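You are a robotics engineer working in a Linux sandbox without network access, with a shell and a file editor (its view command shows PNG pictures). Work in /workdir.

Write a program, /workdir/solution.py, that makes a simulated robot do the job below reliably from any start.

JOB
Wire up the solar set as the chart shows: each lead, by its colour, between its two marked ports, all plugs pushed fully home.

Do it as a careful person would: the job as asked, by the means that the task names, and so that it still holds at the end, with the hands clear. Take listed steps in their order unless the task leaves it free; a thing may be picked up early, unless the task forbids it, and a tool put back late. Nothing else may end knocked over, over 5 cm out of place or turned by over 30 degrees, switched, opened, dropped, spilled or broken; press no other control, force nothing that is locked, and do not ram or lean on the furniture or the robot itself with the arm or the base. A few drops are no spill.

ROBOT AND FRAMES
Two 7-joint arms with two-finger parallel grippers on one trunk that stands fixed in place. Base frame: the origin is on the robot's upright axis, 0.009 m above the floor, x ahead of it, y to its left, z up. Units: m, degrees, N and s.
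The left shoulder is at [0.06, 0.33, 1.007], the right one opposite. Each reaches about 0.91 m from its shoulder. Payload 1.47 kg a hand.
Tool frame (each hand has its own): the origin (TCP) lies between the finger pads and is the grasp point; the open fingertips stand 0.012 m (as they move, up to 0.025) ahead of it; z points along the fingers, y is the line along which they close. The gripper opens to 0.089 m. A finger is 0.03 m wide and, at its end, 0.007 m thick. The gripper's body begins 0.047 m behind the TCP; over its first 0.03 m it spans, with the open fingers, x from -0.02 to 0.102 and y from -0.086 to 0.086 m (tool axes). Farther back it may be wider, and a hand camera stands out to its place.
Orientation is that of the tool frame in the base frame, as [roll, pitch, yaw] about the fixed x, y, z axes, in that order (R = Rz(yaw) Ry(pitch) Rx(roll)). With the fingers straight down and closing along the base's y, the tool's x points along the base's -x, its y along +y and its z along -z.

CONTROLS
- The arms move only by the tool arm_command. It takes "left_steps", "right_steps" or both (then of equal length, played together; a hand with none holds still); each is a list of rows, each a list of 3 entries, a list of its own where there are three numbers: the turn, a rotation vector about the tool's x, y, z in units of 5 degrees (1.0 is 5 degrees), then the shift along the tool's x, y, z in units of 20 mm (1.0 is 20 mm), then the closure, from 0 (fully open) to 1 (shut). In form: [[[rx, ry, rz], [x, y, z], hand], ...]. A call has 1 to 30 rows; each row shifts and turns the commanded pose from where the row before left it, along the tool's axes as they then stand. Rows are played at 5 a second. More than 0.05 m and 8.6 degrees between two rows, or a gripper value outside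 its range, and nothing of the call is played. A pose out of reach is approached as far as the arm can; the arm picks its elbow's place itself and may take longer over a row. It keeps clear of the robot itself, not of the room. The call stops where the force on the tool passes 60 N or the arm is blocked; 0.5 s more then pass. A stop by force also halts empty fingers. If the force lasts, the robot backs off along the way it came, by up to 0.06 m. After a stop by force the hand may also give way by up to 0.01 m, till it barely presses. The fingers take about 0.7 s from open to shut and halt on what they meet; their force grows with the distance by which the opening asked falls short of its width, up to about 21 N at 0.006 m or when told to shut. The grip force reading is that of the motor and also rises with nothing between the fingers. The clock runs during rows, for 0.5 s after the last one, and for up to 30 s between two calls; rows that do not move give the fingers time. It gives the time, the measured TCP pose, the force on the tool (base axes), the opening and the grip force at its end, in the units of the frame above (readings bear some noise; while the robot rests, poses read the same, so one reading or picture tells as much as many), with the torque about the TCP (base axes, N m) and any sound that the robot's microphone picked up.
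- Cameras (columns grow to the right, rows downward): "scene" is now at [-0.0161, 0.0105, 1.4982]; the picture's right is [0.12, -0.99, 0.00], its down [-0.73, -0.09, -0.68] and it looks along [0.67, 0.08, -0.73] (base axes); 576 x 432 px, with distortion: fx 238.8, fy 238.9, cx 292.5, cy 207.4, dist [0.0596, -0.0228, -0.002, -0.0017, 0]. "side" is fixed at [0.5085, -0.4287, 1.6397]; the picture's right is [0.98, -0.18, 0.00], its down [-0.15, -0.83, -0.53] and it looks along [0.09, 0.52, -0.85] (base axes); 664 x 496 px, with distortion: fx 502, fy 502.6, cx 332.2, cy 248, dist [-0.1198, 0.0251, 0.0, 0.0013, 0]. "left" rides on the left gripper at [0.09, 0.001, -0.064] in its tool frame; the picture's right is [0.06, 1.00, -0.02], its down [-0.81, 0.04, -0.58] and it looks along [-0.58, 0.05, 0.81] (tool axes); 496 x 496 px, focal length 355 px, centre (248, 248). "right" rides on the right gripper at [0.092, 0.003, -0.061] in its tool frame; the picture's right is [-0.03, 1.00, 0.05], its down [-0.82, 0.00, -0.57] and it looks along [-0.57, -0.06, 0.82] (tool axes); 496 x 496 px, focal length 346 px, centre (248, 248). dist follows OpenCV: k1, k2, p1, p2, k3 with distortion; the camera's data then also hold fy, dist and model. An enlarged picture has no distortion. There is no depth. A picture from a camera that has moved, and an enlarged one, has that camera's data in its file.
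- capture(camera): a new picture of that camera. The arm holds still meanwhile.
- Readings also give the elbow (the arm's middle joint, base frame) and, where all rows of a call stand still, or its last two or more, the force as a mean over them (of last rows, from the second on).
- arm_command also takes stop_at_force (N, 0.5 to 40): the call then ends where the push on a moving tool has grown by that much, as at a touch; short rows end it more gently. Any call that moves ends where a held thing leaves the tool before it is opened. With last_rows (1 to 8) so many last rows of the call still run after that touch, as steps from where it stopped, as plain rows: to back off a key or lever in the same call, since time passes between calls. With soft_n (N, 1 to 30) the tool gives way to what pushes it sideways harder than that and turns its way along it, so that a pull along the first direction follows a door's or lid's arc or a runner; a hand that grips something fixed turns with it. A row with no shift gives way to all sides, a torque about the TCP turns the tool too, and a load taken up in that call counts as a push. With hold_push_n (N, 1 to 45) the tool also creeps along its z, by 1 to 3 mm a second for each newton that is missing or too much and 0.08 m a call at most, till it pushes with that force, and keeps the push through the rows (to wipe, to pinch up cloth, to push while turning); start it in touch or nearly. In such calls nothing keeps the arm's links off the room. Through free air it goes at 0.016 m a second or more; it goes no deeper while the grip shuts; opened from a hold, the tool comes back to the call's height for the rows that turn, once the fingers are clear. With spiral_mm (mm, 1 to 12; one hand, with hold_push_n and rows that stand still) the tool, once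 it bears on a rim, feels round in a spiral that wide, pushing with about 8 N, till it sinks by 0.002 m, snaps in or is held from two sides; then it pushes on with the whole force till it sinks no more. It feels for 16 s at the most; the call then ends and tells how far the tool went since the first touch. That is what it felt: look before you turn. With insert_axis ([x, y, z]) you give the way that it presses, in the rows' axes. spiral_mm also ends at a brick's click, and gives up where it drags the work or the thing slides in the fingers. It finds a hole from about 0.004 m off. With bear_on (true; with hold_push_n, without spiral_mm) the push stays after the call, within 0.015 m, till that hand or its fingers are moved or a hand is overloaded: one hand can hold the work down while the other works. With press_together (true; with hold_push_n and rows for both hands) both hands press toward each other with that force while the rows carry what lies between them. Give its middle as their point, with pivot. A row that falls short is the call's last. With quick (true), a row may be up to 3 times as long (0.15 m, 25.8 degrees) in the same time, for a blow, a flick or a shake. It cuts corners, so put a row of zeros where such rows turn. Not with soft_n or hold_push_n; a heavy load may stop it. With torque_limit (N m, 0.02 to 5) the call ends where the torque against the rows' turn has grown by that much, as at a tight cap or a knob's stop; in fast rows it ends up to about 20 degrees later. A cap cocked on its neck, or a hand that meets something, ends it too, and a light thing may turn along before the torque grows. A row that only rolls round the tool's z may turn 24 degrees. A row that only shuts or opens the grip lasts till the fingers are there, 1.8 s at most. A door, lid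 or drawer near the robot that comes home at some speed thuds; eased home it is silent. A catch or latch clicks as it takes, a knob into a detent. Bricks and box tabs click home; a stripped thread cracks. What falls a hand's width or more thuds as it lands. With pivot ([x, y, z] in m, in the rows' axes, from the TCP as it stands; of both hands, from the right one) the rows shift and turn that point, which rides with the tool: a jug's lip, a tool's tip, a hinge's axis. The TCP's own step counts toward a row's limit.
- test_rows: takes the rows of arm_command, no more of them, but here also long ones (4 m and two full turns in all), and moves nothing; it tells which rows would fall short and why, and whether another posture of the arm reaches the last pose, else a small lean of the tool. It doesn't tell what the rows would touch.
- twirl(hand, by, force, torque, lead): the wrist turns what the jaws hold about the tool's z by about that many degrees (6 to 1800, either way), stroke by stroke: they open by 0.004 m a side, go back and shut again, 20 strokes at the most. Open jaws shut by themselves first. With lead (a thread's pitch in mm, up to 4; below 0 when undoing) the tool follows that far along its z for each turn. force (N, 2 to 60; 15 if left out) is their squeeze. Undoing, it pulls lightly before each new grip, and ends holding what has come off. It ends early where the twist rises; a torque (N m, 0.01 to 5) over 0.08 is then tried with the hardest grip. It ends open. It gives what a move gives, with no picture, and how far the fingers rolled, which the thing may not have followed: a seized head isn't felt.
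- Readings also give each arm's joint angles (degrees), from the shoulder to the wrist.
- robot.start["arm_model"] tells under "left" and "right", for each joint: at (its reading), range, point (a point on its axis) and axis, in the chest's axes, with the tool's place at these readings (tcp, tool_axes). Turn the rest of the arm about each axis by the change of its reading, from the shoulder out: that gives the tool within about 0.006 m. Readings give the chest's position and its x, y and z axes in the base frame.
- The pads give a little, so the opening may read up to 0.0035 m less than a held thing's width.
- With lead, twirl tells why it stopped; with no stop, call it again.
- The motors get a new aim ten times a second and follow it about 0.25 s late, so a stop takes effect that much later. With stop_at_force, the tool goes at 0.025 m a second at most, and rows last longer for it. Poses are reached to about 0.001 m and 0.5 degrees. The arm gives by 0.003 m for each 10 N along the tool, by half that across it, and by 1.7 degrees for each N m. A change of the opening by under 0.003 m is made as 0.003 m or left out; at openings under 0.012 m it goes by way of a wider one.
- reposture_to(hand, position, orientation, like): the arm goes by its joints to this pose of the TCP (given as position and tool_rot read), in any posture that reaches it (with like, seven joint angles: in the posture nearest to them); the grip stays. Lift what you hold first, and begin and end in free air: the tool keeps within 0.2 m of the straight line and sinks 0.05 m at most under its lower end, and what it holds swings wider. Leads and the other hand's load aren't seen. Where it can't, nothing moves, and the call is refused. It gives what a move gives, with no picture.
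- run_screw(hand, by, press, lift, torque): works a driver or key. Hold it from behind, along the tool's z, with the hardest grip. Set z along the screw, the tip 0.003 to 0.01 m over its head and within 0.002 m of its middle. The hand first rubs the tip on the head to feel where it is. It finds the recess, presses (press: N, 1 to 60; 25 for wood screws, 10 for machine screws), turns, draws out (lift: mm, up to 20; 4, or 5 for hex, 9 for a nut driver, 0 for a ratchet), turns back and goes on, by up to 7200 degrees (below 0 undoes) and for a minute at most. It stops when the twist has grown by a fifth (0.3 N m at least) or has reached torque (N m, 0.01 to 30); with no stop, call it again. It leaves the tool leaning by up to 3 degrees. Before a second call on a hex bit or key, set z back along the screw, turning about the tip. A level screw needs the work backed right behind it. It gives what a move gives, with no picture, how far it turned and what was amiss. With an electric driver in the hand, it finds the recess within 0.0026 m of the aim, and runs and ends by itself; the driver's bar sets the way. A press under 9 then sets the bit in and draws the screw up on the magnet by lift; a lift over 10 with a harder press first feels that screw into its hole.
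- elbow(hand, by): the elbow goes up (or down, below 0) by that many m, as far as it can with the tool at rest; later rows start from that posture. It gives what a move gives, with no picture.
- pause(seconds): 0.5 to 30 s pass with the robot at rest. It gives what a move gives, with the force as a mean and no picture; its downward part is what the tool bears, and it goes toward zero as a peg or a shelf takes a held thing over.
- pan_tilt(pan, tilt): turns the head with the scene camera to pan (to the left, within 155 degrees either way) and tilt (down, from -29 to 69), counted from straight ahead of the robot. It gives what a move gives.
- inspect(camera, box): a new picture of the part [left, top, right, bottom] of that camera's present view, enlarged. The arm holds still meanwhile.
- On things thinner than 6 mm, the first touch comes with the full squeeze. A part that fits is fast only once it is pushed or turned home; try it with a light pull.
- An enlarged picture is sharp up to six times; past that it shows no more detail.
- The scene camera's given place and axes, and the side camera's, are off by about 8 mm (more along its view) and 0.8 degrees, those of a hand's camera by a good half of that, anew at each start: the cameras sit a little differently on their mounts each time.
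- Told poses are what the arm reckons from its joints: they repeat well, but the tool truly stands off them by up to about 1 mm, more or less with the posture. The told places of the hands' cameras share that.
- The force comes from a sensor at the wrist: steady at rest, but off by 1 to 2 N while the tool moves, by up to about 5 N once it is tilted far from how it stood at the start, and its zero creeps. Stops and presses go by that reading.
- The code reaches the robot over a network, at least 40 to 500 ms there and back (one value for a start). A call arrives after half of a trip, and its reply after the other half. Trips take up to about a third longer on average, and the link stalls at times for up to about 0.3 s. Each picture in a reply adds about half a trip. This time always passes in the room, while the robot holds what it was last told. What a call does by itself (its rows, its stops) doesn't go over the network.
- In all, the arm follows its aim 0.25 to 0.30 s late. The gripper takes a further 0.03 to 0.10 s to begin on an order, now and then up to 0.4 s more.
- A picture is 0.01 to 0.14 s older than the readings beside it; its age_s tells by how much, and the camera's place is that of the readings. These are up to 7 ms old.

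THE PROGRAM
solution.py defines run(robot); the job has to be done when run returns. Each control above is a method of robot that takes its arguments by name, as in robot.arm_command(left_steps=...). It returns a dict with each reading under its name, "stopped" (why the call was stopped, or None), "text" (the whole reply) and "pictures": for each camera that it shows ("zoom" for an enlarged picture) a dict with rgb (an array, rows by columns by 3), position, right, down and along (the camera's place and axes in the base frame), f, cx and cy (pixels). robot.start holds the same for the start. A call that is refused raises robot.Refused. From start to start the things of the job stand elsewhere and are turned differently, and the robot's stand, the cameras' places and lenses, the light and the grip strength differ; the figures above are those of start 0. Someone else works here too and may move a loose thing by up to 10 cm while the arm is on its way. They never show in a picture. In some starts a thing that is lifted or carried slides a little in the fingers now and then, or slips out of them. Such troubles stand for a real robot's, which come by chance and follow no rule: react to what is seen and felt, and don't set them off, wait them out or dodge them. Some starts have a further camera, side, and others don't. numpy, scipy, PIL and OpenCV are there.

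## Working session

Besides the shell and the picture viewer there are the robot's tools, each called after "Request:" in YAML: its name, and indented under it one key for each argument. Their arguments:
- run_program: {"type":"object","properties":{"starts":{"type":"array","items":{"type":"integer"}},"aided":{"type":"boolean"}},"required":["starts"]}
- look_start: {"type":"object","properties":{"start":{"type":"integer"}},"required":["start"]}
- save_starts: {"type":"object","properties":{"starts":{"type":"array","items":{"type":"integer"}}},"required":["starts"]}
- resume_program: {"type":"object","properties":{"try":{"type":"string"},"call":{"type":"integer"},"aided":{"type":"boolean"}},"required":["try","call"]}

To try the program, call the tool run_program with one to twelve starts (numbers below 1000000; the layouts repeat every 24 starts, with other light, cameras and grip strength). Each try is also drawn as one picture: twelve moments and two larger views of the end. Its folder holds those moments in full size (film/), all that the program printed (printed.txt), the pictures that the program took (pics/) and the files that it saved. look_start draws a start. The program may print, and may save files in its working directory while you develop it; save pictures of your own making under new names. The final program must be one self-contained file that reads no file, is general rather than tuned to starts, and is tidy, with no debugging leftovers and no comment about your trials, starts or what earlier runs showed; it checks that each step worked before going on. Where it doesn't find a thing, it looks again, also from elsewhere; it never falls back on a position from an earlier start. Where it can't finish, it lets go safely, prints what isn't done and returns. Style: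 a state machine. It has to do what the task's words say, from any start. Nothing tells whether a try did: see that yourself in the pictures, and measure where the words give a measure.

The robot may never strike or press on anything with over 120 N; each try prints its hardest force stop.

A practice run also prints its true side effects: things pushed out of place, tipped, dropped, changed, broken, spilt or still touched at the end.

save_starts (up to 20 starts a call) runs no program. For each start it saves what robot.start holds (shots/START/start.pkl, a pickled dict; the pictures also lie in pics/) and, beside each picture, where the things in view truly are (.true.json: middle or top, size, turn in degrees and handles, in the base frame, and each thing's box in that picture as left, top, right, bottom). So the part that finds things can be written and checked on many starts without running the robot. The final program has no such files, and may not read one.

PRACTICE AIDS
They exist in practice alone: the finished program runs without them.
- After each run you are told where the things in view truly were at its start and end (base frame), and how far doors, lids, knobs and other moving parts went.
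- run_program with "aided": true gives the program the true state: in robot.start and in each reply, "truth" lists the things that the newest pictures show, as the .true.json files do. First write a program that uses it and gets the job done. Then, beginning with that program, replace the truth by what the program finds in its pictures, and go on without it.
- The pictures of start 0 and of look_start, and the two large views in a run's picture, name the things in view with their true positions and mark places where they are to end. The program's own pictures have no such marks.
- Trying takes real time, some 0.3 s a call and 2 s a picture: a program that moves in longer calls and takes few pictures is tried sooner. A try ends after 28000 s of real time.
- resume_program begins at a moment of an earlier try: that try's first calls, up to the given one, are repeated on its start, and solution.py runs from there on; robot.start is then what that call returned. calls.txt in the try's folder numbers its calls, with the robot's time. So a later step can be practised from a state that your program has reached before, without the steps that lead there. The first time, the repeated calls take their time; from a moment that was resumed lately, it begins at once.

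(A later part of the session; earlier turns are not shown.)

```bash
cd /workdir && sed -n 1961,2430p solution.py
```

```text
            arm.settle(arm.aim, 0.7 * MM)
            arm.move(arm.aim - UP * 0.022, stride=1.2 * MM, stop_at_force=3)
        touch = (arm.position + arm.axes @ HEEL)[2]
        if not arm.stopped or touch - bench.table > highest:
            raise Setback('the fingers did not come down on the table')
        rise = max(bench.table + CORD_WIDTH - touch, 0.5 * MM) + MM if grip.raised else 0.0
        arm.move(at_height(arm.aim, arm.position[2] + HEEL_GAP + rise))
        return touch

    def drag_lead(self):
        """Takes hold of a lead and moves it, so that a plug comes to lie in the open."""
        bench, errand, arm, colour = self.bench, self.errand, self.errand.arm, self.errand.dragged
        bench.see_to_camera(arm)
        hold = errand.hold
        axes = tool_axes(heading_of(errand.grip.axes[:, 0]), 35)
        if errand.plug:
            view, plug = self.look_at_plug(axes)
            holds = [(plug.point(along * MM), plug.heading, max(plug.width, 0.011)) for along in (-4, 4, 10)]
        else:
            view = bench.look_down(arm, colour, hold, axes)
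            cord = view.cord(colour)
            holds = [(cord[i], heading_of(cord[i - 2] - cord[i + 2]), CORD_WIDTH) for i in range(2, len(cord) - 2)
                     if level_distance(cord[i], hold) < 0.014]
        grips = [(drag_grip(bench, view, [arm], colour, *hold), *hold) for hold in holds]
        grips = [option for option in grips if option[0]]
        if not grips:
            raise Setback(f'the {colour} lead cannot be taken where it was seen')
        grip, point, heading, _ = min(grips, key=lambda option: option[0].cost + 10 * level_distance(option[1], hold))
        errand.grip = grip
        shift, turn = errand.drag
        skew = wrap(2 * (heading_of(grip.axes[:, 0]) - heading)) / 2
        for share in (1, 0.5, 0):       # of the turn, as far as the arm reaches
            swing = Rotation.from_euler('z', share * np.clip(turn - skew, -55, 55), degrees=True).as_matrix()
            goal = point + shift + swing @ (grip.position - point) + UP * (3 * MM + CORD_WIDTH * grip.raised)
            axes = swing @ grip.axes
            if arm.kinematics.comfort(goal, axes) > 5 * MM:
                break
        while bench.clearance(goal, axes, grip.opening) < 8 * MM:
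            goal -= ahead(bench.heading) * 5 * MM
        lift = UP * 0.014
        way = [(grip.position + lift, grip.axes), ((grip.position + goal) / 2 + lift, grip.axes), (goal + lift, axes)]
        self.lower_onto(grip, way, 9 * MM)
        arm.set_opening(0)
        if arm.width < 0.8 * MM:
            raise Setback(f'the fingers missed the {colour} lead')
        arm.move(arm.aim + UP * 3 * MM)
        if not arm.follow(way, stop_at_force=7):
            self.slacken(arm)
            raise Setback(f'the {colour} lead did not come along')
        near_plug = any(level_distance(plug.middle, point) < 0.07 for plug in self.loose[colour])
        if abs(turn) > 30 and near_plug and errand.port.attempts > 1 and self.partner(errand.port).filled:
            self.overbend(arm, np.sign(turn))
        arm.move(goal, axes, stop_at_force=3)
        return self.leave_lead

    def overbend(self, arm, side):
        """Turns a held plug well past the way it is to lie, and back, so that its cord keeps some of the bend."""
        bench, pivot, poses = self.bench, arm.aim + arm.aim_axes @ HEEL, [(arm.aim, arm.aim_axes)]
        for angle in range(15, 91, 15):
            swing = Rotation.from_euler('z', side * angle, degrees=True).as_matrix()
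            pose = pivot + swing @ (arm.aim - pivot), swing @ arm.aim_axes
            if not (bench.clearance(*pose, 0.02) > 0.01 and bench.wrist_passes(arm, [pose])
                    and arm.can_follow(poses + [pose])):
                break
            poses.append(pose)
        arm.follow(poses, stop_at_force=7)
        arm.move(*poses[0], stop_at_force=10)

    def haul_lead(self):
        """Stands the open fingers astride a cord and moves them along the table, so that its hanging end comes up."""
        errand, arm = self.errand, self.errand.arm
        self.lower_onto(errand.grip, errand.haul, 3 * MM)
        lift = UP * (arm.aim[2] - errand.grip.position[2] + 0.7 * MM)
        if not arm.follow([(position + lift, axes) for position, axes in errand.haul], 0.02, stop_at_force=6):
            self.slacken(arm)
            raise Setback(f'the {errand.port.colour} lead did not come along')
        return self.leave_lead

    def leave_lead(self):
        errand = self.errand
        self.let_go(errand.arm, errand.grip.opening)
        self.crowded.clear()
        self.failures = [failure for failure in self.failures if failure.dragged or failure.port is not errand.port]
        self.failures.append(errand)    # should the lead spring back to this place, another way is better
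        return self.survey

    def look_at_plug(self, axes):
        """A close view of the errand's plug, and the plug as it lies now."""
        arm, plug = self.errand.arm, self.errand.plug
        aside = tool_axes(heading_of(plug.middle - arm.kinematics.shoulder), 15)
        for pose in ((axes, 0.23), (aside, 0.32)):
            view = self.bench.look_down(arm, plug.colour, plug.middle, *pose)
            near = [found for found in view.plugs(plug.colour) if level_distance(found.middle, plug.middle) < 0.03]
            if near:
                return view, near[0]
        raise Setback(f'the {plug.colour} plug is no longer where it was seen')

    def let_go(self, arm, opening):
        """Opens the fingers, wider once they are over the cords, and draws them up, yielding to a cord that clings."""
        bench = self.bench
        arm.set_opening(opening)
        start, axes = arm.aim, arm.aim_axes
        for attempt in range(8):
            low = start + (UP - axes[:, 2] * (3 if attempt else 1)) * 0.015
            if bench.clearance(low, axes, opening) < min(bench.clearance(start, axes, opening), 3 * MM):
                low = start + UP * 0.025
            high = at_height(low - ahead(bench.heading) * 0.01 * (not attempt), max(low[2], bench.table + 0.14))
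            if arm.move(low, axes, stop_at_force=8 + 2 * attempt):
                if not attempt and bench.clearance(low, axes, 0.06) > 5 * MM:
                    arm.set_opening(0.06)
                if arm.move(high, stop_at_force=8 + 2 * attempt):
                    return
            self.slacken(arm)
            arm.set_opening(0.02 if arm.width > 0.03 else 0.035)
            start = at_height(arm.aim, start[2])

    def slacken(self, arm):
        """Goes a little way with the pull of a taut cord, or else toward the devices, where the cords are fast."""
        goal = arm.aim + unit(at_height(arm.force, 0) + 2 * ahead(self.bench.heading)) * 0.025
        if self.bench.clearance(goal, arm.aim_axes, 0.035) > 5 * MM:
            arm.move(goal, stop_at_force=15)

    # ------------------------------------------------------------ plugging in

    def measure_port(self):
        arm, port, partner = self.errand.arm, self.errand.port, self.partner(self.errand.port)
        if port.missed_by.count(arm) > 1:
            self.bench.sightings[arm].clear()
        self.bench.measure(arm, port)
        if partner.kind != port.kind and not partner.filled:    # the plug may turn out to be the one for that port
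            with contextlib.suppress(Setback):
                self.bench.measure(arm, partner)
        return self.take_plug

    def carrying_way(self, grip, port):
        """From a grip up, out from the devices and over the other plugs to a stand before the port."""
        stand = socket_pose(self.bench, port, 0.04, 0.02)
        start = grip.position - ahead(heading_of(grip.axes[:, 0])) * DRAW_BACK * grip.crossed
        lifted = at_height(start, stand[0][2])
        clear = lifted - ahead(self.bench.heading) * max(0.085 - self.bench.out_of(lifted), 0)
        return [(start + UP * HEEL_GAP, grip.axes), (lifted, grip.axes), (clear, grip.axes), stand]

    def take_plug(self):
        bench, errand, arm = self.bench, self.errand, self.errand.arm
        view, plug = self.look_at_plug(errand.grip.axes)
        errand.plug = plug
        grip = plug_grip(bench, view, arm, plug, errand.port)
        if not grip or grip.crowd > CROWDED:
            if grip:
                self.crowded.add(errand.port)
                errand.port.attempts -= 1
                return self.survey
            self.failures.append(errand)
            raise Setback(f'the {arm.name} hand cannot get at the {plug.colour} plug')
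        errand.grip = grip
        way = self.carrying_way(grip, errand.port)
        table = self.lower_onto(grip, way + [socket_pose(bench, errand.port, -0.015)],
                                (2.2 if len(bench.touches) > 1 else 4.5) * MM)
        error = self.seat_in_fingers(table)
        if grip.crossed:
            self.draw_back()
            if not (errand.port.springy or self.view.sheet.read(self.view.hanging, plug.middle)[0] > 0.5):
                errand.port.springy = True
                arm.set_opening(grip.opening)       # a plug that lay on a cord sinks level
                error = self.seat_in_fingers(table)
                errand.port.springy = False
        self.check_hold(error)
        bench.touches.append(table)
        bench.update_row()
        return self.carry_plug

    def draw_back(self):
        """Slides the plug between the fingers back from under another lead, or off it."""
        grip, arm = self.errand.grip, self.errand.arm
        goal = arm.aim - ahead(heading_of(grip.axes[:, 0])) * DRAW_BACK
        arm.move(arm.aim + UP * 1.5 * MM)
        if not arm.move(goal + UP * 1.5 * MM, stop_at_force=8):
            raise Setback(f'the {self.errand.port.colour} plug is caught')
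        arm.move(goal)

    def seat_in_fingers(self, table):
        """Grips the plug on the table, anew if need be; gives how much too far it sticks out of the fingers.

        If it wedges askew, the hand turns to it; where there is no room for that, a finger nudges it round."""
        errand, arm, opening = self.errand, self.errand.arm, self.errand.grip.opening
        error = self.shut_on_plug(table)
        for _ in range(3):
            if abs(error) < 2 * MM and not errand.askew:
                break
            heading, skew = heading_of(arm.aim_axes[:, 0]), errand.skew * errand.askew
            heel = arm.aim + arm.aim_axes @ HEEL + ahead(heading) * error
            for turn, nudge in ((skew, 0), (0, -1.3 * MM * skew), (0, 0)):
                axes = tool_axes(heading + turn, TILT)
                pose = heel + leftward(heading) * nudge - axes @ HEEL, axes
                if self.bench.clearance(*pose, opening) > 3 * MM and arm.kinematics.comfort(*pose) > 0:
                    break
            arm.set_opening(opening)
            arm.move(*pose, stride=2 * MM, twist=3.0, stop_at_force=10)
            error = self.shut_on_plug(table)
        return error

    def shut_on_plug(self, table):
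        """Shuts the fingers on the plug on the table; gives how much too far it sticks out of them."""
        errand, arm, partner = self.errand, self.errand.arm, self.partner(self.errand.port)
        arm.set_opening(0)
        if plug_kind(partner.colour, arm.width) != errand.port.kind and not partner.filled:
            errand.port = partner if arm in partner.as_seen_by else errand.port
        self.check_width()
        shoulder = arm.position + arm.axes @ HEEL + ahead(heading_of(arm.axes[:, 2])) * SHOULDER_LEAD
        height = max(PLUG_SIZES[errand.port.kind][1], (arm.width - MM) * (errand.port.kind == 'round'))
        errand.shoulder = arm.axes.T @ (at_height(shoulder, table + height / 2) - arm.position)
        return self.sight_shoulder()

    def sight_shoulder(self):
        """Looks by how much the held plug sticks out of the fingers farther than it should."""
        errand, arm = self.errand, self.errand.arm
        heading, guess = heading_of(arm.axes[:, 2]), arm.position + arm.axes @ errand.shoulder
        view = arm.camera.enlarge_about(guess, 0.025)
        guess = arm.position + arm.axes @ errand.shoulder
        shoulder, errand.skew = held_shoulder(view, errand.port.colour, arm.width, guess, heading)
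        errand.shoulder = arm.axes.T @ (shoulder - arm.position)
        return (arm.axes @ (errand.shoulder - HEEL)) @ ahead(heading) - SHOULDER_LEAD

    def check_width(self):
        port, width = self.errand.port, self.errand.arm.width
        cornerwise = 1.45 if port.kind == 'round' else 1.22
        most = cornerwise if self.errand.grip.crowd < 5 else 1.15
        if not 0.85 < width / PLUG_SIZES[port.kind][0] < most or plug_kind(port.colour, width) != port.kind:
            raise Setback(f'the fingers are not shut on the {port.colour} plug alone')

    def check_hold(self, error=None):
        """The fingers have to hold the right plug alone, and it has to stand clear of their toes."""
        self.check_width()
        if not -3 * MM < (self.sight_shoulder() if error is None else error) < 4 * MM or self.errand.askew:
            raise Setback(f'the {self.errand.port.colour} plug does not sit well in the fingers')

    def carry_plug(self):
        errand, arm = self.errand, self.errand.arm
        arm.move(arm.aim + UP * 4 * MM)
        if not arm.follow(self.carrying_way(errand.grip, errand.port)[1:], stop_at_force=8):
            self.slacken(arm)
            raise Setback(f'the {errand.port.colour} plug did not come along')
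        self.check_hold()
        return self.line_up

    def line_up(self):
        """Looks at the port from where the held plug was looked at, so that the camera's errors cancel."""
        errand, arm, heading = self.errand, self.errand.arm, self.bench.heading
        errand.socket = errand.port.place_for(arm)
        view = arm.camera.enlarge_about(errand.socket, 0.025)
        pixel = sight_port(view, errand.port, errand.socket, heading, 5 * MM)
        if pixel is not None:
            aside = (view.on_plane(pixel, errand.socket, ahead(heading)) - errand.socket) @ leftward(heading)
            errand.socket = errand.socket + leftward(heading) * aside * (abs(aside) < 4 * MM)
        arm.aim, arm.aim_axes = arm.position, arm.axes
        return self.push_plug

    def push_plug(self):
        """Pushes the held plug home; where its tip meets the rim, it tries again a little higher or lower."""
        bench, errand, arm, port = self.bench, self.errand, self.errand.arm, self.errand.port
        inward, axes, tip = ahead(bench.heading), tool_axes(bench.heading, TILT), PLUG_SIZES[port.kind][2]
        for left, up, most_on_rim in AIMS[len(port.missed_by) % len(AIMS)]:
            before = (errand.socket - axes @ errand.shoulder - inward * (tip + 3 * MM)
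                      + (leftward(bench.heading) * left + UP * up) * MM)
            slack = arm.aim - arm.position
            way = [(at_height(before - inward * 3 * MM + slack, arm.aim[2]), axes), (before + slack, axes)]
            errand.missed = True
            if not arm.follow(way, 0.006):
                break
            arm.settle(before, 0.3 * MM)
            depth = self.push_on(axes, most_on_rim)
            if MM < depth < CAUGHT and port.kind != 'round':
                depth = self.rock(depth, ROLLS)
            if CAUGHT < depth < tip:
                depth = self.rock(depth, PITCHES)
            if not arm.heard_snap() and depth > CAUGHT and self.sight_shoulder() < -tip:
                break       # the plug has given way in the fingers
            if arm.heard_snap() or depth > CAUGHT:
                port.filled, port.plugged_by, port.plug_length = True, arm, errand.plug.length
                errand.missed = port.snapped = False
                self.crowded.clear()
                self.let_go(arm, arm.width + 0.01)
                return self.check_plug
            arm.move(before - inward * 6 * MM, axes, stride=2 * MM)
            self.check_hold()
        raise Setback(f'the {port.colour} plug did not go into {port}')

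    def push_on(self, axes, most_on_rim):
        """Pushes the held plug on from where it stands; gives how deep its tip has got into the port."""
        errand, arm = self.errand, self.errand.arm
        inward, tip = ahead(self.bench.heading), PLUG_SIZES[errand.port.kind][2]

        def depth_at(position):
            return tip + (position + axes @ errand.shoulder - errand.socket) @ inward

        def enough(force, gain):
            depth = depth_at(arm.position)
            if depth < 2.3 * MM and gain < 0.4 * MM:
                return force > most_on_rim * (0.6 if depth < 0.2 * MM else 1)
            return force > USUAL_PUSH

        return depth_at(arm.push(inward, enough))

    def rock(self, depth, leans):
        """Leans a plug that has jammed part way in, pushing again at each lean; gives how deep it has got."""
        arm, mouth = self.errand.arm, self.errand.socket
        for pitch, roll in leans:
            if arm.heard_snap():
                break
            axes = tool_axes(self.bench.heading, TILT + pitch, roll)
            arm.move(mouth + axes @ arm.aim_axes.T @ (arm.aim - mouth), axes, twist=3.0, stop_at_force=15)
            depth = self.push_on(axes, 18)
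        return depth

    # ------------------------------------------------------------ seeing that the plugs are home

    def next_check(self):
        self.errand = None
        if not self.to_check:
            return self.survey
        port = self.to_check.pop()
        port.plugged_by.heard.clear()
        self.errand = Errand(port, Grip(port.plugged_by, *socket_pose(self.bench, port), 0.026))
        return self.check_plug

    def check_plug(self):
        """Looks from above how far the plug in a port stands off the device's face."""
        bench, errand, arm, port = self.bench, self.errand, self.errand.arm, self.errand.port
        self.checked.add(port)
        snapped = arm.heard_snap()
        port.home = port.home or snapped
        to_rear = -ahead(bench.heading) * port.plug_length
        view = bench.look_down(arm, port.colour, port.as_seen_by[arm] + to_rear, tool_axes(bench.heading, TILT))
        rear = Plug(port.colour, port.place_for(arm) + to_rear, bench.heading)
        body = view.area([port.colour], rear.middle, rear.heading, range(-2, 14), range(-4, 5))
        gap = view.body_end(rear, -1, -3 * MM, 8 * MM)
        unmoved, errand.gap = errand.presses and abs(gap - errand.gap) < MM, gap
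        port.filled = snapped and body > 60 or not bench.shows_empty(arm, port)
        seen = port.filled and (body > 60 or port.colour == 'black')
        errand.snapped |= snapped
        port.snapped |= snapped
        if errand.snapped:      # what a press then leaves of the gap tells by how much the plug's length was misjudged
            widest = (0.5 if not errand.presses else 4 if unmoved else 2.5 if snapped else 1.2) * MM
        else:
            widest = 1.2 * MM if errand.presses > 1 else FLUSH
        port.home = seen and port.snapped and gap < widest
        if port.home and (errand.snapped or errand.presses > 1):
            port.plug_length += gap
        bench.update_row()
        if port.home or not port.filled:
            return self.next_check
        return self.press_plug if errand.presses < 3 else self.pull_plug

    def reach_around(self, position, axes):
        """Brings the open fingers down around a plug that is in its port, and shuts them."""
        arm, port = self.errand.arm, self.errand.port
        above = position + UP * 0.03
        for opening, force in ((0.026, 5), (0.04, 8)):
            if self.bench.fly(arm, above, axes, opening, [(position, axes)]):
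                if arm.move(position, stop_at_force=force):
                    break
                arm.move(above)
        else:
            raise Setback(f'the fingers cannot get at the plug in {port}')
        arm.settle(position)
        arm.set_opening(0)

    def press_plug(self):
        """Pushes a plug farther in: first by its body, which also rights it, then with the toes behind its body."""
        errand, arm, port = self.errand, self.errand.arm, self.errand.port
        inward, axes = ahead(self.bench.heading), tool_axes(self.bench.heading, TILT)
        shoulder = port.place_for(arm) - inward * errand.gap
        if errand.presses:
            start = shoulder - inward * (port.plug_length + 2.5 * MM) - axes @ TOE
        else:
            start = shoulder - inward * (SHOULDER_LEAD + 2 * MM) - UP * 0.012 - axes @ HEEL
        self.reach_around(start, axes)
        if arm.width < 2 * MM and not errand.presses:
            port.filled = False
            raise Setback(f'there is no plug in {port}')
        if arm.width > CORD_WIDTH:
            most, beyond = (HARDEST_PUSH, 6 * MM) if errand.presses else (FIRM_PUSH, 3 * MM)
            arm.push(inward, lambda force, _: force > most or (arm.position - start) @ inward > errand.gap + beyond)
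        self.let_go(arm, 0.026)
        errand.presses += 1
        self.checked -= {near for near in self.checked if near.home and level_distance(near.point, port.point) < 0.12}
        return self.check_plug

    def pull_plug(self):
        """Takes hold of a plug that will not go home, to lay it down and begin afresh."""
        port = self.errand.port
        if port.attempts < MOST_ATTEMPTS:
            self.reach_around(*socket_pose(self.bench, port, self.errand.gap))
            port.filled = False
            self.bench.update_row()
        raise Setback(f'the {port.colour} plug does not go home in {port}')

    # ------------------------------------------------------------ setbacks and the end

    def lay_down(self, errand):
        """Puts what the fingers hold on the table; from the height of the ports, on a free spot close by."""
        bench, arm = self.bench, errand.arm
        heel, axes = arm.aim + arm.aim_axes @ HEEL, arm.aim_axes
        if heel[2] > bench.table + 0.025:
            heading = heading_of(axes[:, 0])
            spots = [bench.spot(bench.left_of(heel) + left, out)
                     for left in (0, 0.03, -0.03, 0.06, -0.06) for out in (0.06, 0.09, 0.12)]
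            spot = min(spots, key=lambda spot: 8 * level_distance(spot, heel) + resting_cost(
                bench, self.view, Plug(errand.port.colour, spot + ahead(heading) * 0.012, heading), errand.port))
            arm.move(arm.aim - ahead(bench.heading) * max(0.06 - bench.out_of(heel), 0), stop_at_force=30)
            high = max(arm.aim[2], bench.table + 0.085)
            arm.follow([(at_height(arm.aim, high), axes), (at_height(spot - axes @ HEEL, high), axes)], stop_at_force=8)
        arm.move(at_height(arm.aim, bench.table - (axes @ HEEL)[2] + 2 * MM), stop_at_force=5)

    def spread_lead(self, errand):
        """Carries a plug away from its lead's fast end, since it is a tight loop that twists a plug onto its edge."""
        bench, arm, partner = self.bench, errand.arm, self.partner(errand.port)
        side = np.sign(bench.left_of(errand.port.point) - bench.left_of(partner.point))
        heel = bench.spot(bench.left_of(errand.port.point) + side * self.dice.uniform(0.05, 0.09), 0.125, 0.02)
        axes = tool_axes(bench.heading + side * self.dice.uniform(70, 110), TILT)
        way = [(arm.aim + UP * 0.02, arm.aim_axes), (heel - axes @ HEEL, axes)]
        if partner.filled and min(bench.clearance(*pose, 0.025) for pose in arm.rows(way, 0.02, 10)[1]) > 0:
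            if arm.can_follow(way) and not arm.follow(way, stop_at_force=5):
                self.slacken(arm)
            self.lay_down(errand)

    def tip_over(self, errand):
        """Rolls the hand about a flat plug that it holds on edge, so that the plug will fall onto its face."""
        bench, arm = self.bench, errand.arm
        pivot, poses = arm.aim + arm.aim_axes @ HEEL, []
        for angle in self.dice.permutation([55, -55]):
            roll = Rotation.from_rotvec(ahead(heading_of(arm.aim_axes[:, 0])) * angle, degrees=True).as_matrix()
            position, axes = pivot + roll @ (arm.aim - pivot), roll @ arm.aim_axes
            position[2] = bench.table + 3 * MM - (hand_outline(0.025) @ axes[2]).min()
            poses.append((position, axes))
        for position, axes in poses:
            lifted = at_height(arm.aim, position[2] + 0.025)
            way = [(lifted, arm.aim_axes), (position + UP * 0.012, axes), (position, axes)]
            if bench.clearance(position, axes, 0.025) > 5 * MM and bench.wrist_passes(arm, way) and arm.can_follow(way):
                arm.follow(way, stop_at_force=8)
                return

    def recover(self):
        """Lays down whatever the hand holds and takes the hand away."""
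        errand, arm = self.errand, self.errand.arm
        self.errand = None
        if errand.hold is not None:
            self.failures.append(errand)
        if errand.missed:
            errand.port.missed_by.append(arm)
        if arm.closure == 1 and arm.width > MM:
            self.lay_down(errand)
            if errand.plug and errand.port.kind != 'round' and 7.5 * MM < arm.width < 10.8 * MM:
                self.spread_lead(errand)
                self.tip_over(errand)
        if arm.aim[2] < self.bench.table + 0.1:
            self.let_go(arm, max(arm.width + 0.01 * (arm.closure == 1), 0.02))
        return self.next_check

    def finish(self):
        """Tells what is left undone and takes both hands clear."""
        undone = [str(port) for port in self.bench.ports if not port.home]
        if undone or not self.bench.ports:
            print('Not done: no plug is home in', ', '.join(undone) or 'any port')
        for arm in self.bench.arms:
            self.bench.park(arm)


def run(robot):
    Wiring(robot).run()
```

Request:
run_program:
  starts: [120,121,122,123,124,125,126,127,128,129,130,131]

```text
start 120: the program ran to its end; ended at 1344 s after 964 calls; force stops 0; side effects: none; picture: runs/053_start120/film.png
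truly, at the start (base frame, m): yellow lead middle [0.524, 0.37, 0.734]; yellow plug middle [0.5, 0.511, 0.737], turned 8.0 degrees; yellow plug middle [0.541, 0.231, 0.737], turned -158.0 degrees; red lead middle [0.584, 0.328, 0.734]; red plug middle [0.569, 0.463, 0.737], turned -21.0 degrees; red plug middle [0.632, 0.2, 0.737], turned -137.0 degrees; blue lead middle [0.551, 0.073, 0.734]; blue plug middle [0.497, 0.351, 0.737], turned 9.0 degrees; blue plug middle [0.565, -0.209, 0.737], turned -176.0 degrees; green lead middle [0.614, -0.032, 0.734]; green plug middle [0.634, 0.164, 0.737], turned 2.0 degrees; green plug middle [0.651, -0.212, 0.737], turned -141.0 degrees; black lead middle [0.669, -0.094, 0.734]; black plug middle [0.68, 0.042, 0.736], turned -23.0 degrees; black plug middle [0.679, -0.23, 0.736], turned -164.0 degrees
truly, at the end (base frame, m): yellow lead middle [0.565, 0.416, 0.76]; yellow plug middle [0.629, 0.488, 0.769], turned -83.0 degrees; yellow plug middle [0.645, 0.348, 0.769], turned -83.0 degrees; red lead middle [0.584, 0.244, 0.753]; red plug middle [0.651, 0.291, 0.769], turned -83.0 degrees; red plug middle [0.665, 0.195, 0.769], turned -82.0 degrees; blue lead middle [0.593, -0.068, 0.746]; blue plug middle [0.671, 0.146, 0.769], turned -83.0 degrees; blue plug middle [0.72, -0.261, 0.769], turned -84.0 degrees; green lead middle [0.609, -0.04, 0.751]; green plug middle [0.677, 0.096, 0.769], turned -83.0 degrees; green plug middle [0.707, -0.152, 0.769], turned -84.0 degrees; black lead middle [0.615, -0.028, 0.761]; black plug middle [0.683, 0.047, 0.769], turned -83.0 degrees; black plug middle [0.69, -0.053, 0.772], turned -82.0 degrees

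start 121: the program ran to its end; ended at 1611 s after 1061 calls; force stops 0; side effects: none; picture: runs/053_start121/film.png
truly, at the start (base frame, m): yellow lead middle [0.61, 0.244, 0.751]; yellow plug middle [0.611, 0.386, 0.754], turned -16.0 degrees; yellow plug middle [0.643, 0.103, 0.754], turned -161.0 degrees; red lead middle [0.665, 0.138, 0.751]; red plug middle [0.716, 0.269, 0.754], turned -33.0 degrees; red plug middle [0.652, 0.0, 0.754], turned -163.0 degrees; blue lead middle [0.624, -0.083, 0.75]; blue plug middle [0.556, 0.194, 0.754], turned 14.0 degrees; blue plug middle [0.69, -0.361, 0.754], turned -167.0 degrees; green lead middle [0.613, -0.205, 0.752]; green plug middle [0.642, -0.012, 0.754], turned 11.0 degrees; green plug middle [0.599, -0.398, 0.754], turned -168.0 degrees; black lead middle [0.623, -0.283, 0.751]; black plug middle [0.665, -0.144, 0.753], turned -26.0 degrees; black plug middle [0.643, -0.422, 0.752], turned -160.0 degrees
truly, at the end (base frame, m): yellow lead middle [0.625, 0.257, 0.777]; yellow plug middle [0.695, 0.322, 0.786], turned -89.0 degrees; yellow plug middle [0.696, 0.181, 0.786], turned -90.0 degrees; red lead middle [0.624, 0.085, 0.776]; red plug middle [0.697, 0.124, 0.786], turned -89.0 degrees; red plug middle [0.7, 0.026, 0.786], turned -89.0 degrees; blue lead middle [0.602, -0.228, 0.762]; blue plug middle [0.701, -0.023, 0.786], turned -89.0 degrees; blue plug middle [0.707, -0.433, 0.786], turned -90.0 degrees; green lead middle [0.621, -0.2, 0.766]; green plug middle [0.702, -0.073, 0.786], turned -88.0 degrees; green plug middle [0.705, -0.323, 0.786], turned -89.0 degrees; black lead middle [0.622, -0.179, 0.777]; black plug middle [0.703, -0.122, 0.786], turned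 -89.0 degrees; black plug middle [0.7, -0.223, 0.787], turned -89.0 degrees

start 122: the program ran to its end; ended at 1309 s after 1003 calls; force stops 0; side effects: none; picture: runs/053_start122/film.png
truly, at the start (base frame, m): yellow lead middle [0.559, 0.533, 0.737]; yellow plug middle [0.518, 0.658, 0.74], turned -6.0 degrees; yellow plug middle [0.645, 0.429, 0.74], turned -171.0 degrees; red lead middle [0.562, 0.458, 0.739]; red plug middle [0.607, 0.592, 0.74], turned -27.0 degrees; red plug middle [0.58, 0.322, 0.74], turned -145.0 degrees; blue lead middle [0.555, 0.146, 0.736]; blue plug middle [0.497, 0.398, 0.74], turned -28.0 degrees; blue plug middle [0.607, -0.122, 0.74], turned -172.0 degrees; green lead middle [0.639, -0.001, 0.737]; green plug middle [0.632, 0.194, 0.74], turned 16.0 degrees; green plug middle [0.691, -0.186, 0.74], turned -148.0 degrees; black lead middle [0.638, 0.092, 0.74]; black plug middle [0.689, 0.217, 0.738], turned -12.0 degrees; black plug middle [0.69, -0.006, 0.739], turned -113.0 degrees
truly, at the end (base frame, m): yellow lead middle [0.552, 0.53, 0.758]; yellow plug middle [0.606, 0.615, 0.773], turned -89.0 degrees; yellow plug middle [0.635, 0.477, 0.773], turned 103.0 degrees; red lead middle [0.582, 0.362, 0.762]; red plug middle [0.648, 0.421, 0.773], turned -77.0 degrees; red plug middle [0.67, 0.328, 0.773], turned -77.0 degrees; blue lead middle [0.626, 0.055, 0.75]; blue plug middle [0.681, 0.279, 0.773], turned -77.0 degrees; blue plug middle [0.77, -0.122, 0.773], turned -78.0 degrees; green lead middle [0.639, 0.092, 0.753]; green plug middle [0.692, 0.23, 0.773], turned -77.0 degrees; green plug middle [0.746, -0.014, 0.773], turned -78.0 degrees; black lead middle [0.636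, 0.111, 0.762]; black plug middle [0.703, 0.18, 0.773], turned -76.0 degrees; black plug middle [0.722, 0.082, 0.772], turned -77.0 degrees

start 123: the program ran to its end; ended at 1362 s after 1117 calls; force stops 0; side effects: none; picture: runs/053_start123/film.png
truly, at the start (base frame, m): yellow lead middle [0.661, -0.149, 0.753]; yellow plug middle [0.755, -0.043, 0.756], turned -42.0 degrees; yellow plug middle [0.58, -0.259, 0.756], turned 114.0 degrees; red lead middle [0.676, -0.162, 0.753]; red plug middle [0.769, -0.068, 0.756], turned -60.0 degrees; red plug middle [0.65, -0.297, 0.756], turned -180.0 degrees; blue lead middle [0.453, -0.344, 0.752]; blue plug middle [0.592, -0.156, 0.756], turned -94.0 degrees; blue plug middle [0.287, -0.533, 0.756], turned 111.0 degrees; green lead middle [0.395, -0.523, 0.752]; green plug middle [0.531, -0.381, 0.756], turned -35.0 degrees; green plug middle [0.238, -0.644, 0.756], turned 128.0 degrees; black lead middle [0.408, -0.56, 0.752]; black plug middle [0.528, -0.472, 0.754], turned -63.0 degrees; black plug middle [0.323, -0.679, 0.754], turned 154.0 degrees
truly, at the end (base frame, m): yellow lead middle [0.731, -0.118, 0.778]; yellow plug middle [0.831, -0.1, 0.789], turned -127.0 degrees; yellow plug middle [0.745, -0.211, 0.79], turned -128.0 degrees; red lead middle [0.622, -0.242, 0.78]; red plug middle [0.709, -0.259, 0.789], turned -128.0 degrees; red plug middle [0.652, -0.332, 0.789], turned -128.0 degrees; blue lead middle [0.414, -0.475, 0.765]; blue plug middle [0.621, -0.373, 0.789], turned -128.0 degrees; blue plug middle [0.37, -0.699, 0.789], turned -128.0 degrees; green lead middle [0.445, -0.461, 0.77]; green plug middle [0.589, -0.414, 0.789], turned -127.0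 degrees; green plug middle [0.437, -0.611, 0.789], turned -128.0 degrees; black lead middle [0.461, -0.447, 0.782]; black plug middle [0.558, -0.455, 0.79], turned -128.0 degrees; black plug middle [0.497, -0.531, 0.79], turned -127.0 degrees

start 124: the program ran to its end; ended at 2560 s after 2050 calls; force stops 0; side effects: none; picture: runs/053_start124/film.png
truly, at the start (base frame, m): yellow lead middle [0.649, 0.198, 0.743]; yellow plug middle [0.679, 0.337, 0.746], turned 4.0 degrees; yellow plug middle [0.627, 0.054, 0.746], turned 179.0 degrees; red lead middle [0.678, 0.038, 0.743]; red plug middle [0.676, 0.182, 0.746], turned 15.0 degrees; red plug middle [0.651, -0.102, 0.746], turned 153.0 degrees; blue lead middle [0.526, 0.01, 0.743]; blue plug middle [0.591, 0.26, 0.746], turned -68.0 degrees; blue plug middle [0.524, -0.255, 0.746], turned -135.0 degrees; green lead middle [0.564, -0.238, 0.743]; green plug middle [0.564, -0.04, 0.746], turned 2.0 degrees; green plug middle [0.529, -0.434, 0.746], turned 176.0 degrees; black lead middle [0.624, -0.324, 0.743]; black plug middle [0.675, -0.185, 0.745], turned -16.0 degrees; black plug middle [0.583, -0.463, 0.745], turned -179.0 degrees
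truly, at the end (base frame, m): yellow lead middle [0.664, 0.197, 0.773]; yellow plug middle [0.737, 0.276, 0.78], turned -95.0 degrees; yellow plug middle [0.718, 0.138, 0.78], turned -98.0 degrees; red lead middle [0.626, 0.049, 0.778]; red plug middle [0.709, 0.08, 0.78], turned 110.0 degrees; red plug middle [0.696, -0.013, 0.779], turned 176.0 degrees; blue lead middle [0.557, -0.253, 0.754]; blue plug middle [0.689, -0.064, 0.78], turned -98.0 degrees; blue plug middle [0.631, -0.47, 0.78], turned -98.0 degrees; green lead middle [0.578, -0.225, 0.759]; green plug middle [0.681, -0.115, 0.78], turned -96.0 degrees; green plug middle [0.646, -0.361, 0.78], turned -99.0 degrees; black lead middle [0.559, -0.17, 0.759]; black plug middle [0.674, -0.165, 0.78], turned -98.0 degrees; black plug middle [0.579, -0.248, 0.748], turned -125.0 degrees
Not done: no plug is home in WEATHER RADIO POWER

start 125: the program ran to its end; ended at 1743 s after 1090 calls; force stops 0; side effects: none; picture: runs/053_start125/film.png
truly, at the start (base frame, m): yellow lead middle [0.746, -0.103, 0.737]; yellow plug middle [0.853, -0.006, 0.738], turned -49.0 degrees; yellow plug middle [0.644, -0.206, 0.739], turned 138.0 degrees; red lead middle [0.702, -0.158, 0.738]; red plug middle [0.765, -0.03, 0.738], turned -21.0 degrees; red plug middle [0.641, -0.285, 0.738], turned 143.0 degrees; blue lead middle [0.602, -0.326, 0.735]; blue plug middle [0.68, -0.076, 0.738], turned -39.0 degrees; blue plug middle [0.493, -0.57, 0.738], turned 132.0 degrees; green lead middle [0.404, -0.484, 0.735]; green plug middle [0.553, -0.366, 0.738], turned -63.0 degrees; green plug middle [0.341, -0.658, 0.738], turned 178.0 degrees; black lead middle [0.405, -0.563, 0.735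]; black plug middle [0.485, -0.456, 0.736], turned -52.0 degrees; black plug middle [0.44, -0.679, 0.737], turned -136.0 degrees
truly, at the end (base frame, m): yellow lead middle [0.735, -0.111, 0.762]; yellow plug middle [0.837, -0.093, 0.769], turned -125.0 degrees; yellow plug middle [0.754, -0.208, 0.77], turned -126.0 degrees; red lead middle [0.635, -0.251, 0.757]; red plug middle [0.722, -0.254, 0.77], turned -125.0 degrees; red plug middle [0.667, -0.337, 0.769], turned -125.0 degrees; blue lead middle [0.453, -0.48, 0.746]; blue plug middle [0.639, -0.377, 0.769], turned -125.0 degrees; blue plug middle [0.404, -0.712, 0.769], turned -125.0 degrees; green lead middle [0.465, -0.489, 0.76]; green plug middle [0.612, -0.417, 0.769], turned -124.0 degrees; green plug middle [0.466, -0.622, 0.77], turned -124.0 degrees; black lead middle [0.481, -0.468, 0.752]; black plug middle [0.584, -0.456, 0.769], turned -124.0 degrees; black plug middle [0.517, -0.534, 0.774], turned -125.0 degrees

start 126: the program ran to its end; ended at 1125 s after 971 calls; force stops 0; side effects: none; picture: runs/053_start126/film.png
truly, at the start (base frame, m): yellow lead middle [0.66, 0.318, 0.745]; yellow plug middle [0.651, 0.463, 0.748], turned 2.0 degrees; yellow plug middle [0.665, 0.173, 0.748], turned 177.0 degrees; red lead middle [0.641, 0.177, 0.745]; red plug middle [0.626, 0.322, 0.748], turned 7.0 degrees; red plug middle [0.652, 0.032, 0.748], turned -177.0 degrees; blue lead middle [0.528, 0.027, 0.743]; blue plug middle [0.571, 0.308, 0.748], turned -11.0 degrees; blue plug middle [0.556, -0.236, 0.748], turned -135.0 degrees; green lead middle [0.603, -0.14, 0.745]; green plug middle [0.622, 0.052, 0.748], turned -33.0 degrees; green plug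 middle [0.572, -0.324, 0.748], turned 133.0 degrees; black lead middle [0.634, -0.241, 0.746]; black plug middle [0.652, -0.105, 0.746], turned -25.0 degrees; black plug middle [0.689, -0.372, 0.747], turned -156.0 degrees
truly, at the end (base frame, m): yellow lead middle [0.62, 0.336, 0.774]; yellow plug middle [0.691, 0.407, 0.781], turned -88.0 degrees; yellow plug middle [0.695, 0.266, 0.781], turned -88.0 degrees; red lead middle [0.621, 0.164, 0.771]; red plug middle [0.697, 0.208, 0.781], turned -88.0 degrees; red plug middle [0.701, 0.113, 0.78], turned -88.0 degrees; blue lead middle [0.613, -0.14, 0.754]; blue plug middle [0.702, 0.064, 0.78], turned -91.0 degrees; blue plug middle [0.715, -0.347, 0.78], turned -88.0 degrees; green lead middle [0.624, -0.119, 0.761]; green plug middle [0.704, 0.012, 0.781], turned -88.0 degrees; green plug middle [0.711, -0.237, 0.781], turned -88.0 degrees; black lead middle [0.625, -0.091, 0.772]; black plug middle [0.705, -0.038, 0.781], turned -89.0 degrees; black plug middle [0.702, -0.138, 0.784], turned -88.0 degrees

start 127: the program ran to its end; ended at 3167 s after 2604 calls; force stops 0; side effects: none; picture: runs/053_start127/film.png
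truly, at the start (base frame, m): yellow lead middle [0.675, 0.2, 0.749]; yellow plug middle [0.686, 0.334, 0.751], turned -32.0 degrees; yellow plug middle [0.662, 0.071, 0.751], turned 133.0 degrees; red lead middle [0.645, 0.322, 0.748]; red plug middle [0.638, 0.467, 0.751], turned 3.0 degrees; red plug middle [0.652, 0.176, 0.751], turned -177.0 degrees; blue lead middle [0.56, 0.032, 0.748]; blue plug middle [0.613, 0.311, 0.751], turned -16.0 degrees; blue plug middle [0.523, -0.25, 0.751], turned 179.0 degrees; green lead middle [0.612, -0.13, 0.748]; green plug middle [0.637, 0.046, 0.751], turned -61.0 degrees; green plug middle [0.589, -0.326, 0.751], turned 167.0 degrees; black lead middle [0.623, -0.244, 0.751]; black plug middle [0.681, -0.11, 0.75], turned -37.0 degrees; black plug middle [0.627, -0.387, 0.75], turned -166.0 degrees
truly, at the end (base frame, m): yellow lead middle [0.634, 0.313, 0.778]; yellow plug middle [0.691, 0.41, 0.783], turned -86.0 degrees; yellow plug middle [0.69, 0.27, 0.783], turned -88.0 degrees; red lead middle [0.634, 0.191, 0.772]; red plug middle [0.691, 0.214, 0.784], turned -92.0 degrees; red plug middle [0.693, 0.116, 0.783], turned -91.0 degrees; blue lead middle [0.593, -0.138, 0.76]; blue plug middle [0.694, 0.066, 0.784], turned -90.0 degrees; blue plug middle [0.697, -0.344, 0.784], turned -90.0 degrees; green lead middle [0.613, -0.117, 0.764]; green plug middle [0.695, 0.016, 0.784], turned -89.0 degrees; green plug middle [0.696, -0.234, 0.784], turned -89.0 degrees; black lead middle [0.617, -0.091, 0.776]; black plug middle [0.695, -0.033, 0.784], turned -90.0 degrees; black plug middle [0.694, -0.134, 0.782], turned -89.0 degrees

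start 128: the program ran to its end; ended at 1436 s after 1133 calls; force stops 0; side effects: none; picture: runs/053_start128/film.png
truly, at the start (base frame, m): yellow lead middle [0.578, -0.259, 0.74]; yellow plug middle [0.591, -0.122, 0.743], turned -3.0 degrees; yellow plug middle [0.503, -0.318, 0.743], turned 84.0 degrees; red lead middle [0.601, -0.31, 0.74]; red plug middle [0.712, -0.215, 0.743], turned -45.0 degrees; red plug middle [0.484, -0.396, 0.743], turned 127.0 degrees; blue lead middle [0.385, -0.405, 0.739]; blue plug middle [0.566, -0.184, 0.743], turned -40.0 degrees; blue plug middle [0.191, -0.615, 0.743], turned 138.0 degrees; green lead middle [0.306, -0.583, 0.74]; green plug middle [0.438, -0.439, 0.743], turned -33.0 degrees; green plug middle [0.141, -0.693, 0.743], turned 116.0 degrees; black lead middle [0.374, -0.602, 0.739]; black plug middle [0.437, -0.483, 0.741], turned -8.0 degrees; black plug middle [0.272, -0.7, 0.741], turned 143.0 degrees
truly, at the end (base frame, m): yellow lead middle [0.653, -0.212, 0.773]; yellow plug middle [0.761, -0.181, 0.776], turned -127.0 degrees; yellow plug middle [0.67, -0.289, 0.776], turned -127.0 degrees; red lead middle [0.559, -0.298, 0.766]; red plug middle [0.62, -0.296, 0.751], turned -136.0 degrees; red plug middle [0.573, -0.406, 0.776], turned -131.0 degrees; blue lead middle [0.331, -0.535, 0.752]; blue plug middle [0.541, -0.445, 0.776], turned -130.0 degrees; blue plug middle [0.276, -0.758, 0.776], turned -130.0 degrees; green lead middle [0.362, -0.527, 0.757]; green plug middle [0.508, -0.484, 0.776], turned -130.0 degrees; green plug middle [0.347, -0.674, 0.776], turned -130.0 degrees; black lead middle [0.376, -0.515, 0.768]; black plug middle [0.476, -0.522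, 0.776], turned -130.0 degrees; black plug middle [0.408, -0.595, 0.778], turned -128.0 degrees
Not done: no plug is home in CHARGE CONTROLLER BATTERY

start 129: the program ran to its end; ended at 1190 s after 977 calls; force stops 0; side effects: none; picture: runs/053_start129/film.png
truly, at the start (base frame, m): yellow lead middle [0.708, 0.275, 0.74]; yellow plug middle [0.705, 0.412, 0.742], turned 27.0 degrees; yellow plug middle [0.681, 0.134, 0.742], turned 176.0 degrees; red lead middle [0.613, 0.287, 0.74]; red plug middle [0.669, 0.419, 0.742], turned -27.0 degrees; red plug middle [0.598, 0.146, 0.742], turned -173.0 degrees; blue lead middle [0.559, 0.051, 0.739]; blue plug middle [0.548, 0.318, 0.742], turned -26.0 degrees; blue plug middle [0.563, -0.222, 0.742], turned 174.0 degrees; green lead middle [0.612, -0.205, 0.739]; green plug middle [0.646, -0.009, 0.742], turned -13.0 degrees; green plug middle [0.627, -0.399, 0.742], turned -163.0 degrees; black lead middle [0.697, -0.083, 0.739]; black plug middle [0.651, 0.055, 0.741], turned 30.0 degrees; black plug middle [0.687, -0.228, 0.741], turned 160.0 degrees
truly, at the end (base frame, m): yellow lead middle [0.64, 0.367, 0.762]; yellow plug middle [0.712, 0.433, 0.774], turned -89.0 degrees; yellow plug middle [0.71, 0.291, 0.773], turned -90.0 degrees; red lead middle [0.635, 0.189, 0.765]; red plug middle [0.711, 0.235, 0.774], turned -90.0 degrees; red plug middle [0.713, 0.136, 0.774], turned -90.0 degrees; blue lead middle [0.611, -0.118, 0.752]; blue plug middle [0.713, 0.087, 0.774], turned -90.0 degrees; blue plug middle [0.713, -0.322, 0.774], turned -90.0 degrees; green lead middle [0.628, -0.089, 0.762]; green plug middle [0.713, 0.038, 0.774], turned -89.0 degrees; green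 plug middle [0.713, -0.212, 0.774], turned -90.0 degrees; black lead middle [0.633, -0.066, 0.761]; black plug middle [0.713, -0.01, 0.774], turned -90.0 degrees; black plug middle [0.708, -0.112, 0.775], turned -90.0 degrees

start 130: the program ran to its end; ended at 1617 s after 1122 calls; force stops 0; side effects: none; picture: runs/053_start130/film.png
truly, at the start (base frame, m): yellow lead middle [0.575, 0.142, 0.75]; yellow plug middle [0.567, 0.287, 0.752], turned 4.0 degrees; yellow plug middle [0.584, -0.002, 0.752], turned -177.0 degrees; red lead middle [0.678, 0.118, 0.75]; red plug middle [0.701, 0.253, 0.752], turned -20.0 degrees; red plug middle [0.678, -0.021, 0.752], turned 179.0 degrees; blue lead middle [0.585, -0.082, 0.749]; blue plug middle [0.624, 0.201, 0.752], turned -8.0 degrees; blue plug middle [0.542, -0.363, 0.752], turned 172.0 degrees; green lead middle [0.617, -0.305, 0.749]; green plug middle [0.692, -0.124, 0.752], turned -32.0 degrees; green plug middle [0.561, -0.491, 0.752], turned 177.0 degrees; black lead middle [0.609, -0.318, 0.751]; black plug middle [0.585, -0.172, 0.751], turned 3.0 degrees; black plug middle [0.628, -0.452, 0.751], turned 148.0 degrees
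truly, at the end (base frame, m): yellow lead middle [0.641, 0.226, 0.776]; yellow plug middle [0.719, 0.289, 0.784], turned -94.0 degrees; yellow plug middle [0.707, 0.148, 0.784], turned -95.0 degrees; red lead middle [0.627, 0.056, 0.775]; red plug middle [0.703, 0.091, 0.784], turned -94.0 degrees; red plug middle [0.698, -0.008, 0.783], turned -94.0 degrees; blue lead middle [0.584, -0.231, 0.764]; blue plug middle [0.695, -0.056, 0.784], turned -94.0 degrees; blue plug middle [0.664, -0.464, 0.784], turned -96.0 degrees; green lead middle [0.601, -0.231, 0.766]; green plug middle [0.691, -0.105, 0.783], turned -93.0 degrees; green plug middle [0.673, -0.355, 0.784], turned -94.0 degrees; black lead middle [0.608, -0.209, 0.767]; black plug middle [0.688, -0.153, 0.784], turned -94.0 degrees; black plug middle [0.677, -0.254, 0.783], turned -96.0 degrees

start 131: the program ran to its end; ended at 1314 s after 1031 calls; force stops 0; side effects: none; picture: runs/053_start131/film.png
truly, at the start (base frame, m): yellow lead middle [0.616, 0.401, 0.746]; yellow plug middle [0.578, 0.532, 0.748], turned 41.0 degrees; yellow plug middle [0.619, 0.256, 0.748], turned -174.0 degrees; red lead middle [0.627, 0.271, 0.748]; red plug middle [0.576, 0.403, 0.749], turned 7.0 degrees; red plug middle [0.69, 0.147, 0.748], turned -140.0 degrees; blue lead middle [0.675, 0.148, 0.745]; blue plug middle [0.642, 0.425, 0.748], turned -1.0 degrees; blue plug middle [0.694, -0.129, 0.748], turned -163.0 degrees; green lead middle [0.613, -0.108, 0.745]; green plug middle [0.548, 0.068, 0.748], turned 51.0 degrees; green plug middle [0.623, -0.303, 0.748], turned 167.0 degrees; black lead middle [0.643, -0.119, 0.745]; black plug middle [0.644, 0.023, 0.747], turned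 -14.0 degrees; black plug middle [0.696, -0.247, 0.747], turned -163.0 degrees
truly, at the end (base frame, m): yellow lead middle [0.625, 0.409, 0.773]; yellow plug middle [0.696, 0.48, 0.781], turned -88.0 degrees; yellow plug middle [0.7, 0.339, 0.781], turned -88.0 degrees; red lead middle [0.656, 0.195, 0.777]; red plug middle [0.701, 0.281, 0.781], turned -87.0 degrees; red plug middle [0.705, 0.186, 0.781], turned -87.0 degrees; blue lead middle [0.62, -0.067, 0.757]; blue plug middle [0.707, 0.136, 0.781], turned -88.0 degrees; blue plug middle [0.718, -0.274, 0.781], turned -89.0 degrees; green lead middle [0.629, -0.046, 0.762]; green plug middle [0.708, 0.085, 0.781], turned -88.0 degrees; green plug middle [0.715, -0.164, 0.781], turned -88.0 degrees; black lead middle [0.632, -0.026, 0.772]; black plug middle [0.71, 0.035, 0.781], turned -88.0 degrees; black plug middle [0.71, -0.065, 0.781], turned -88.0 degrees
```

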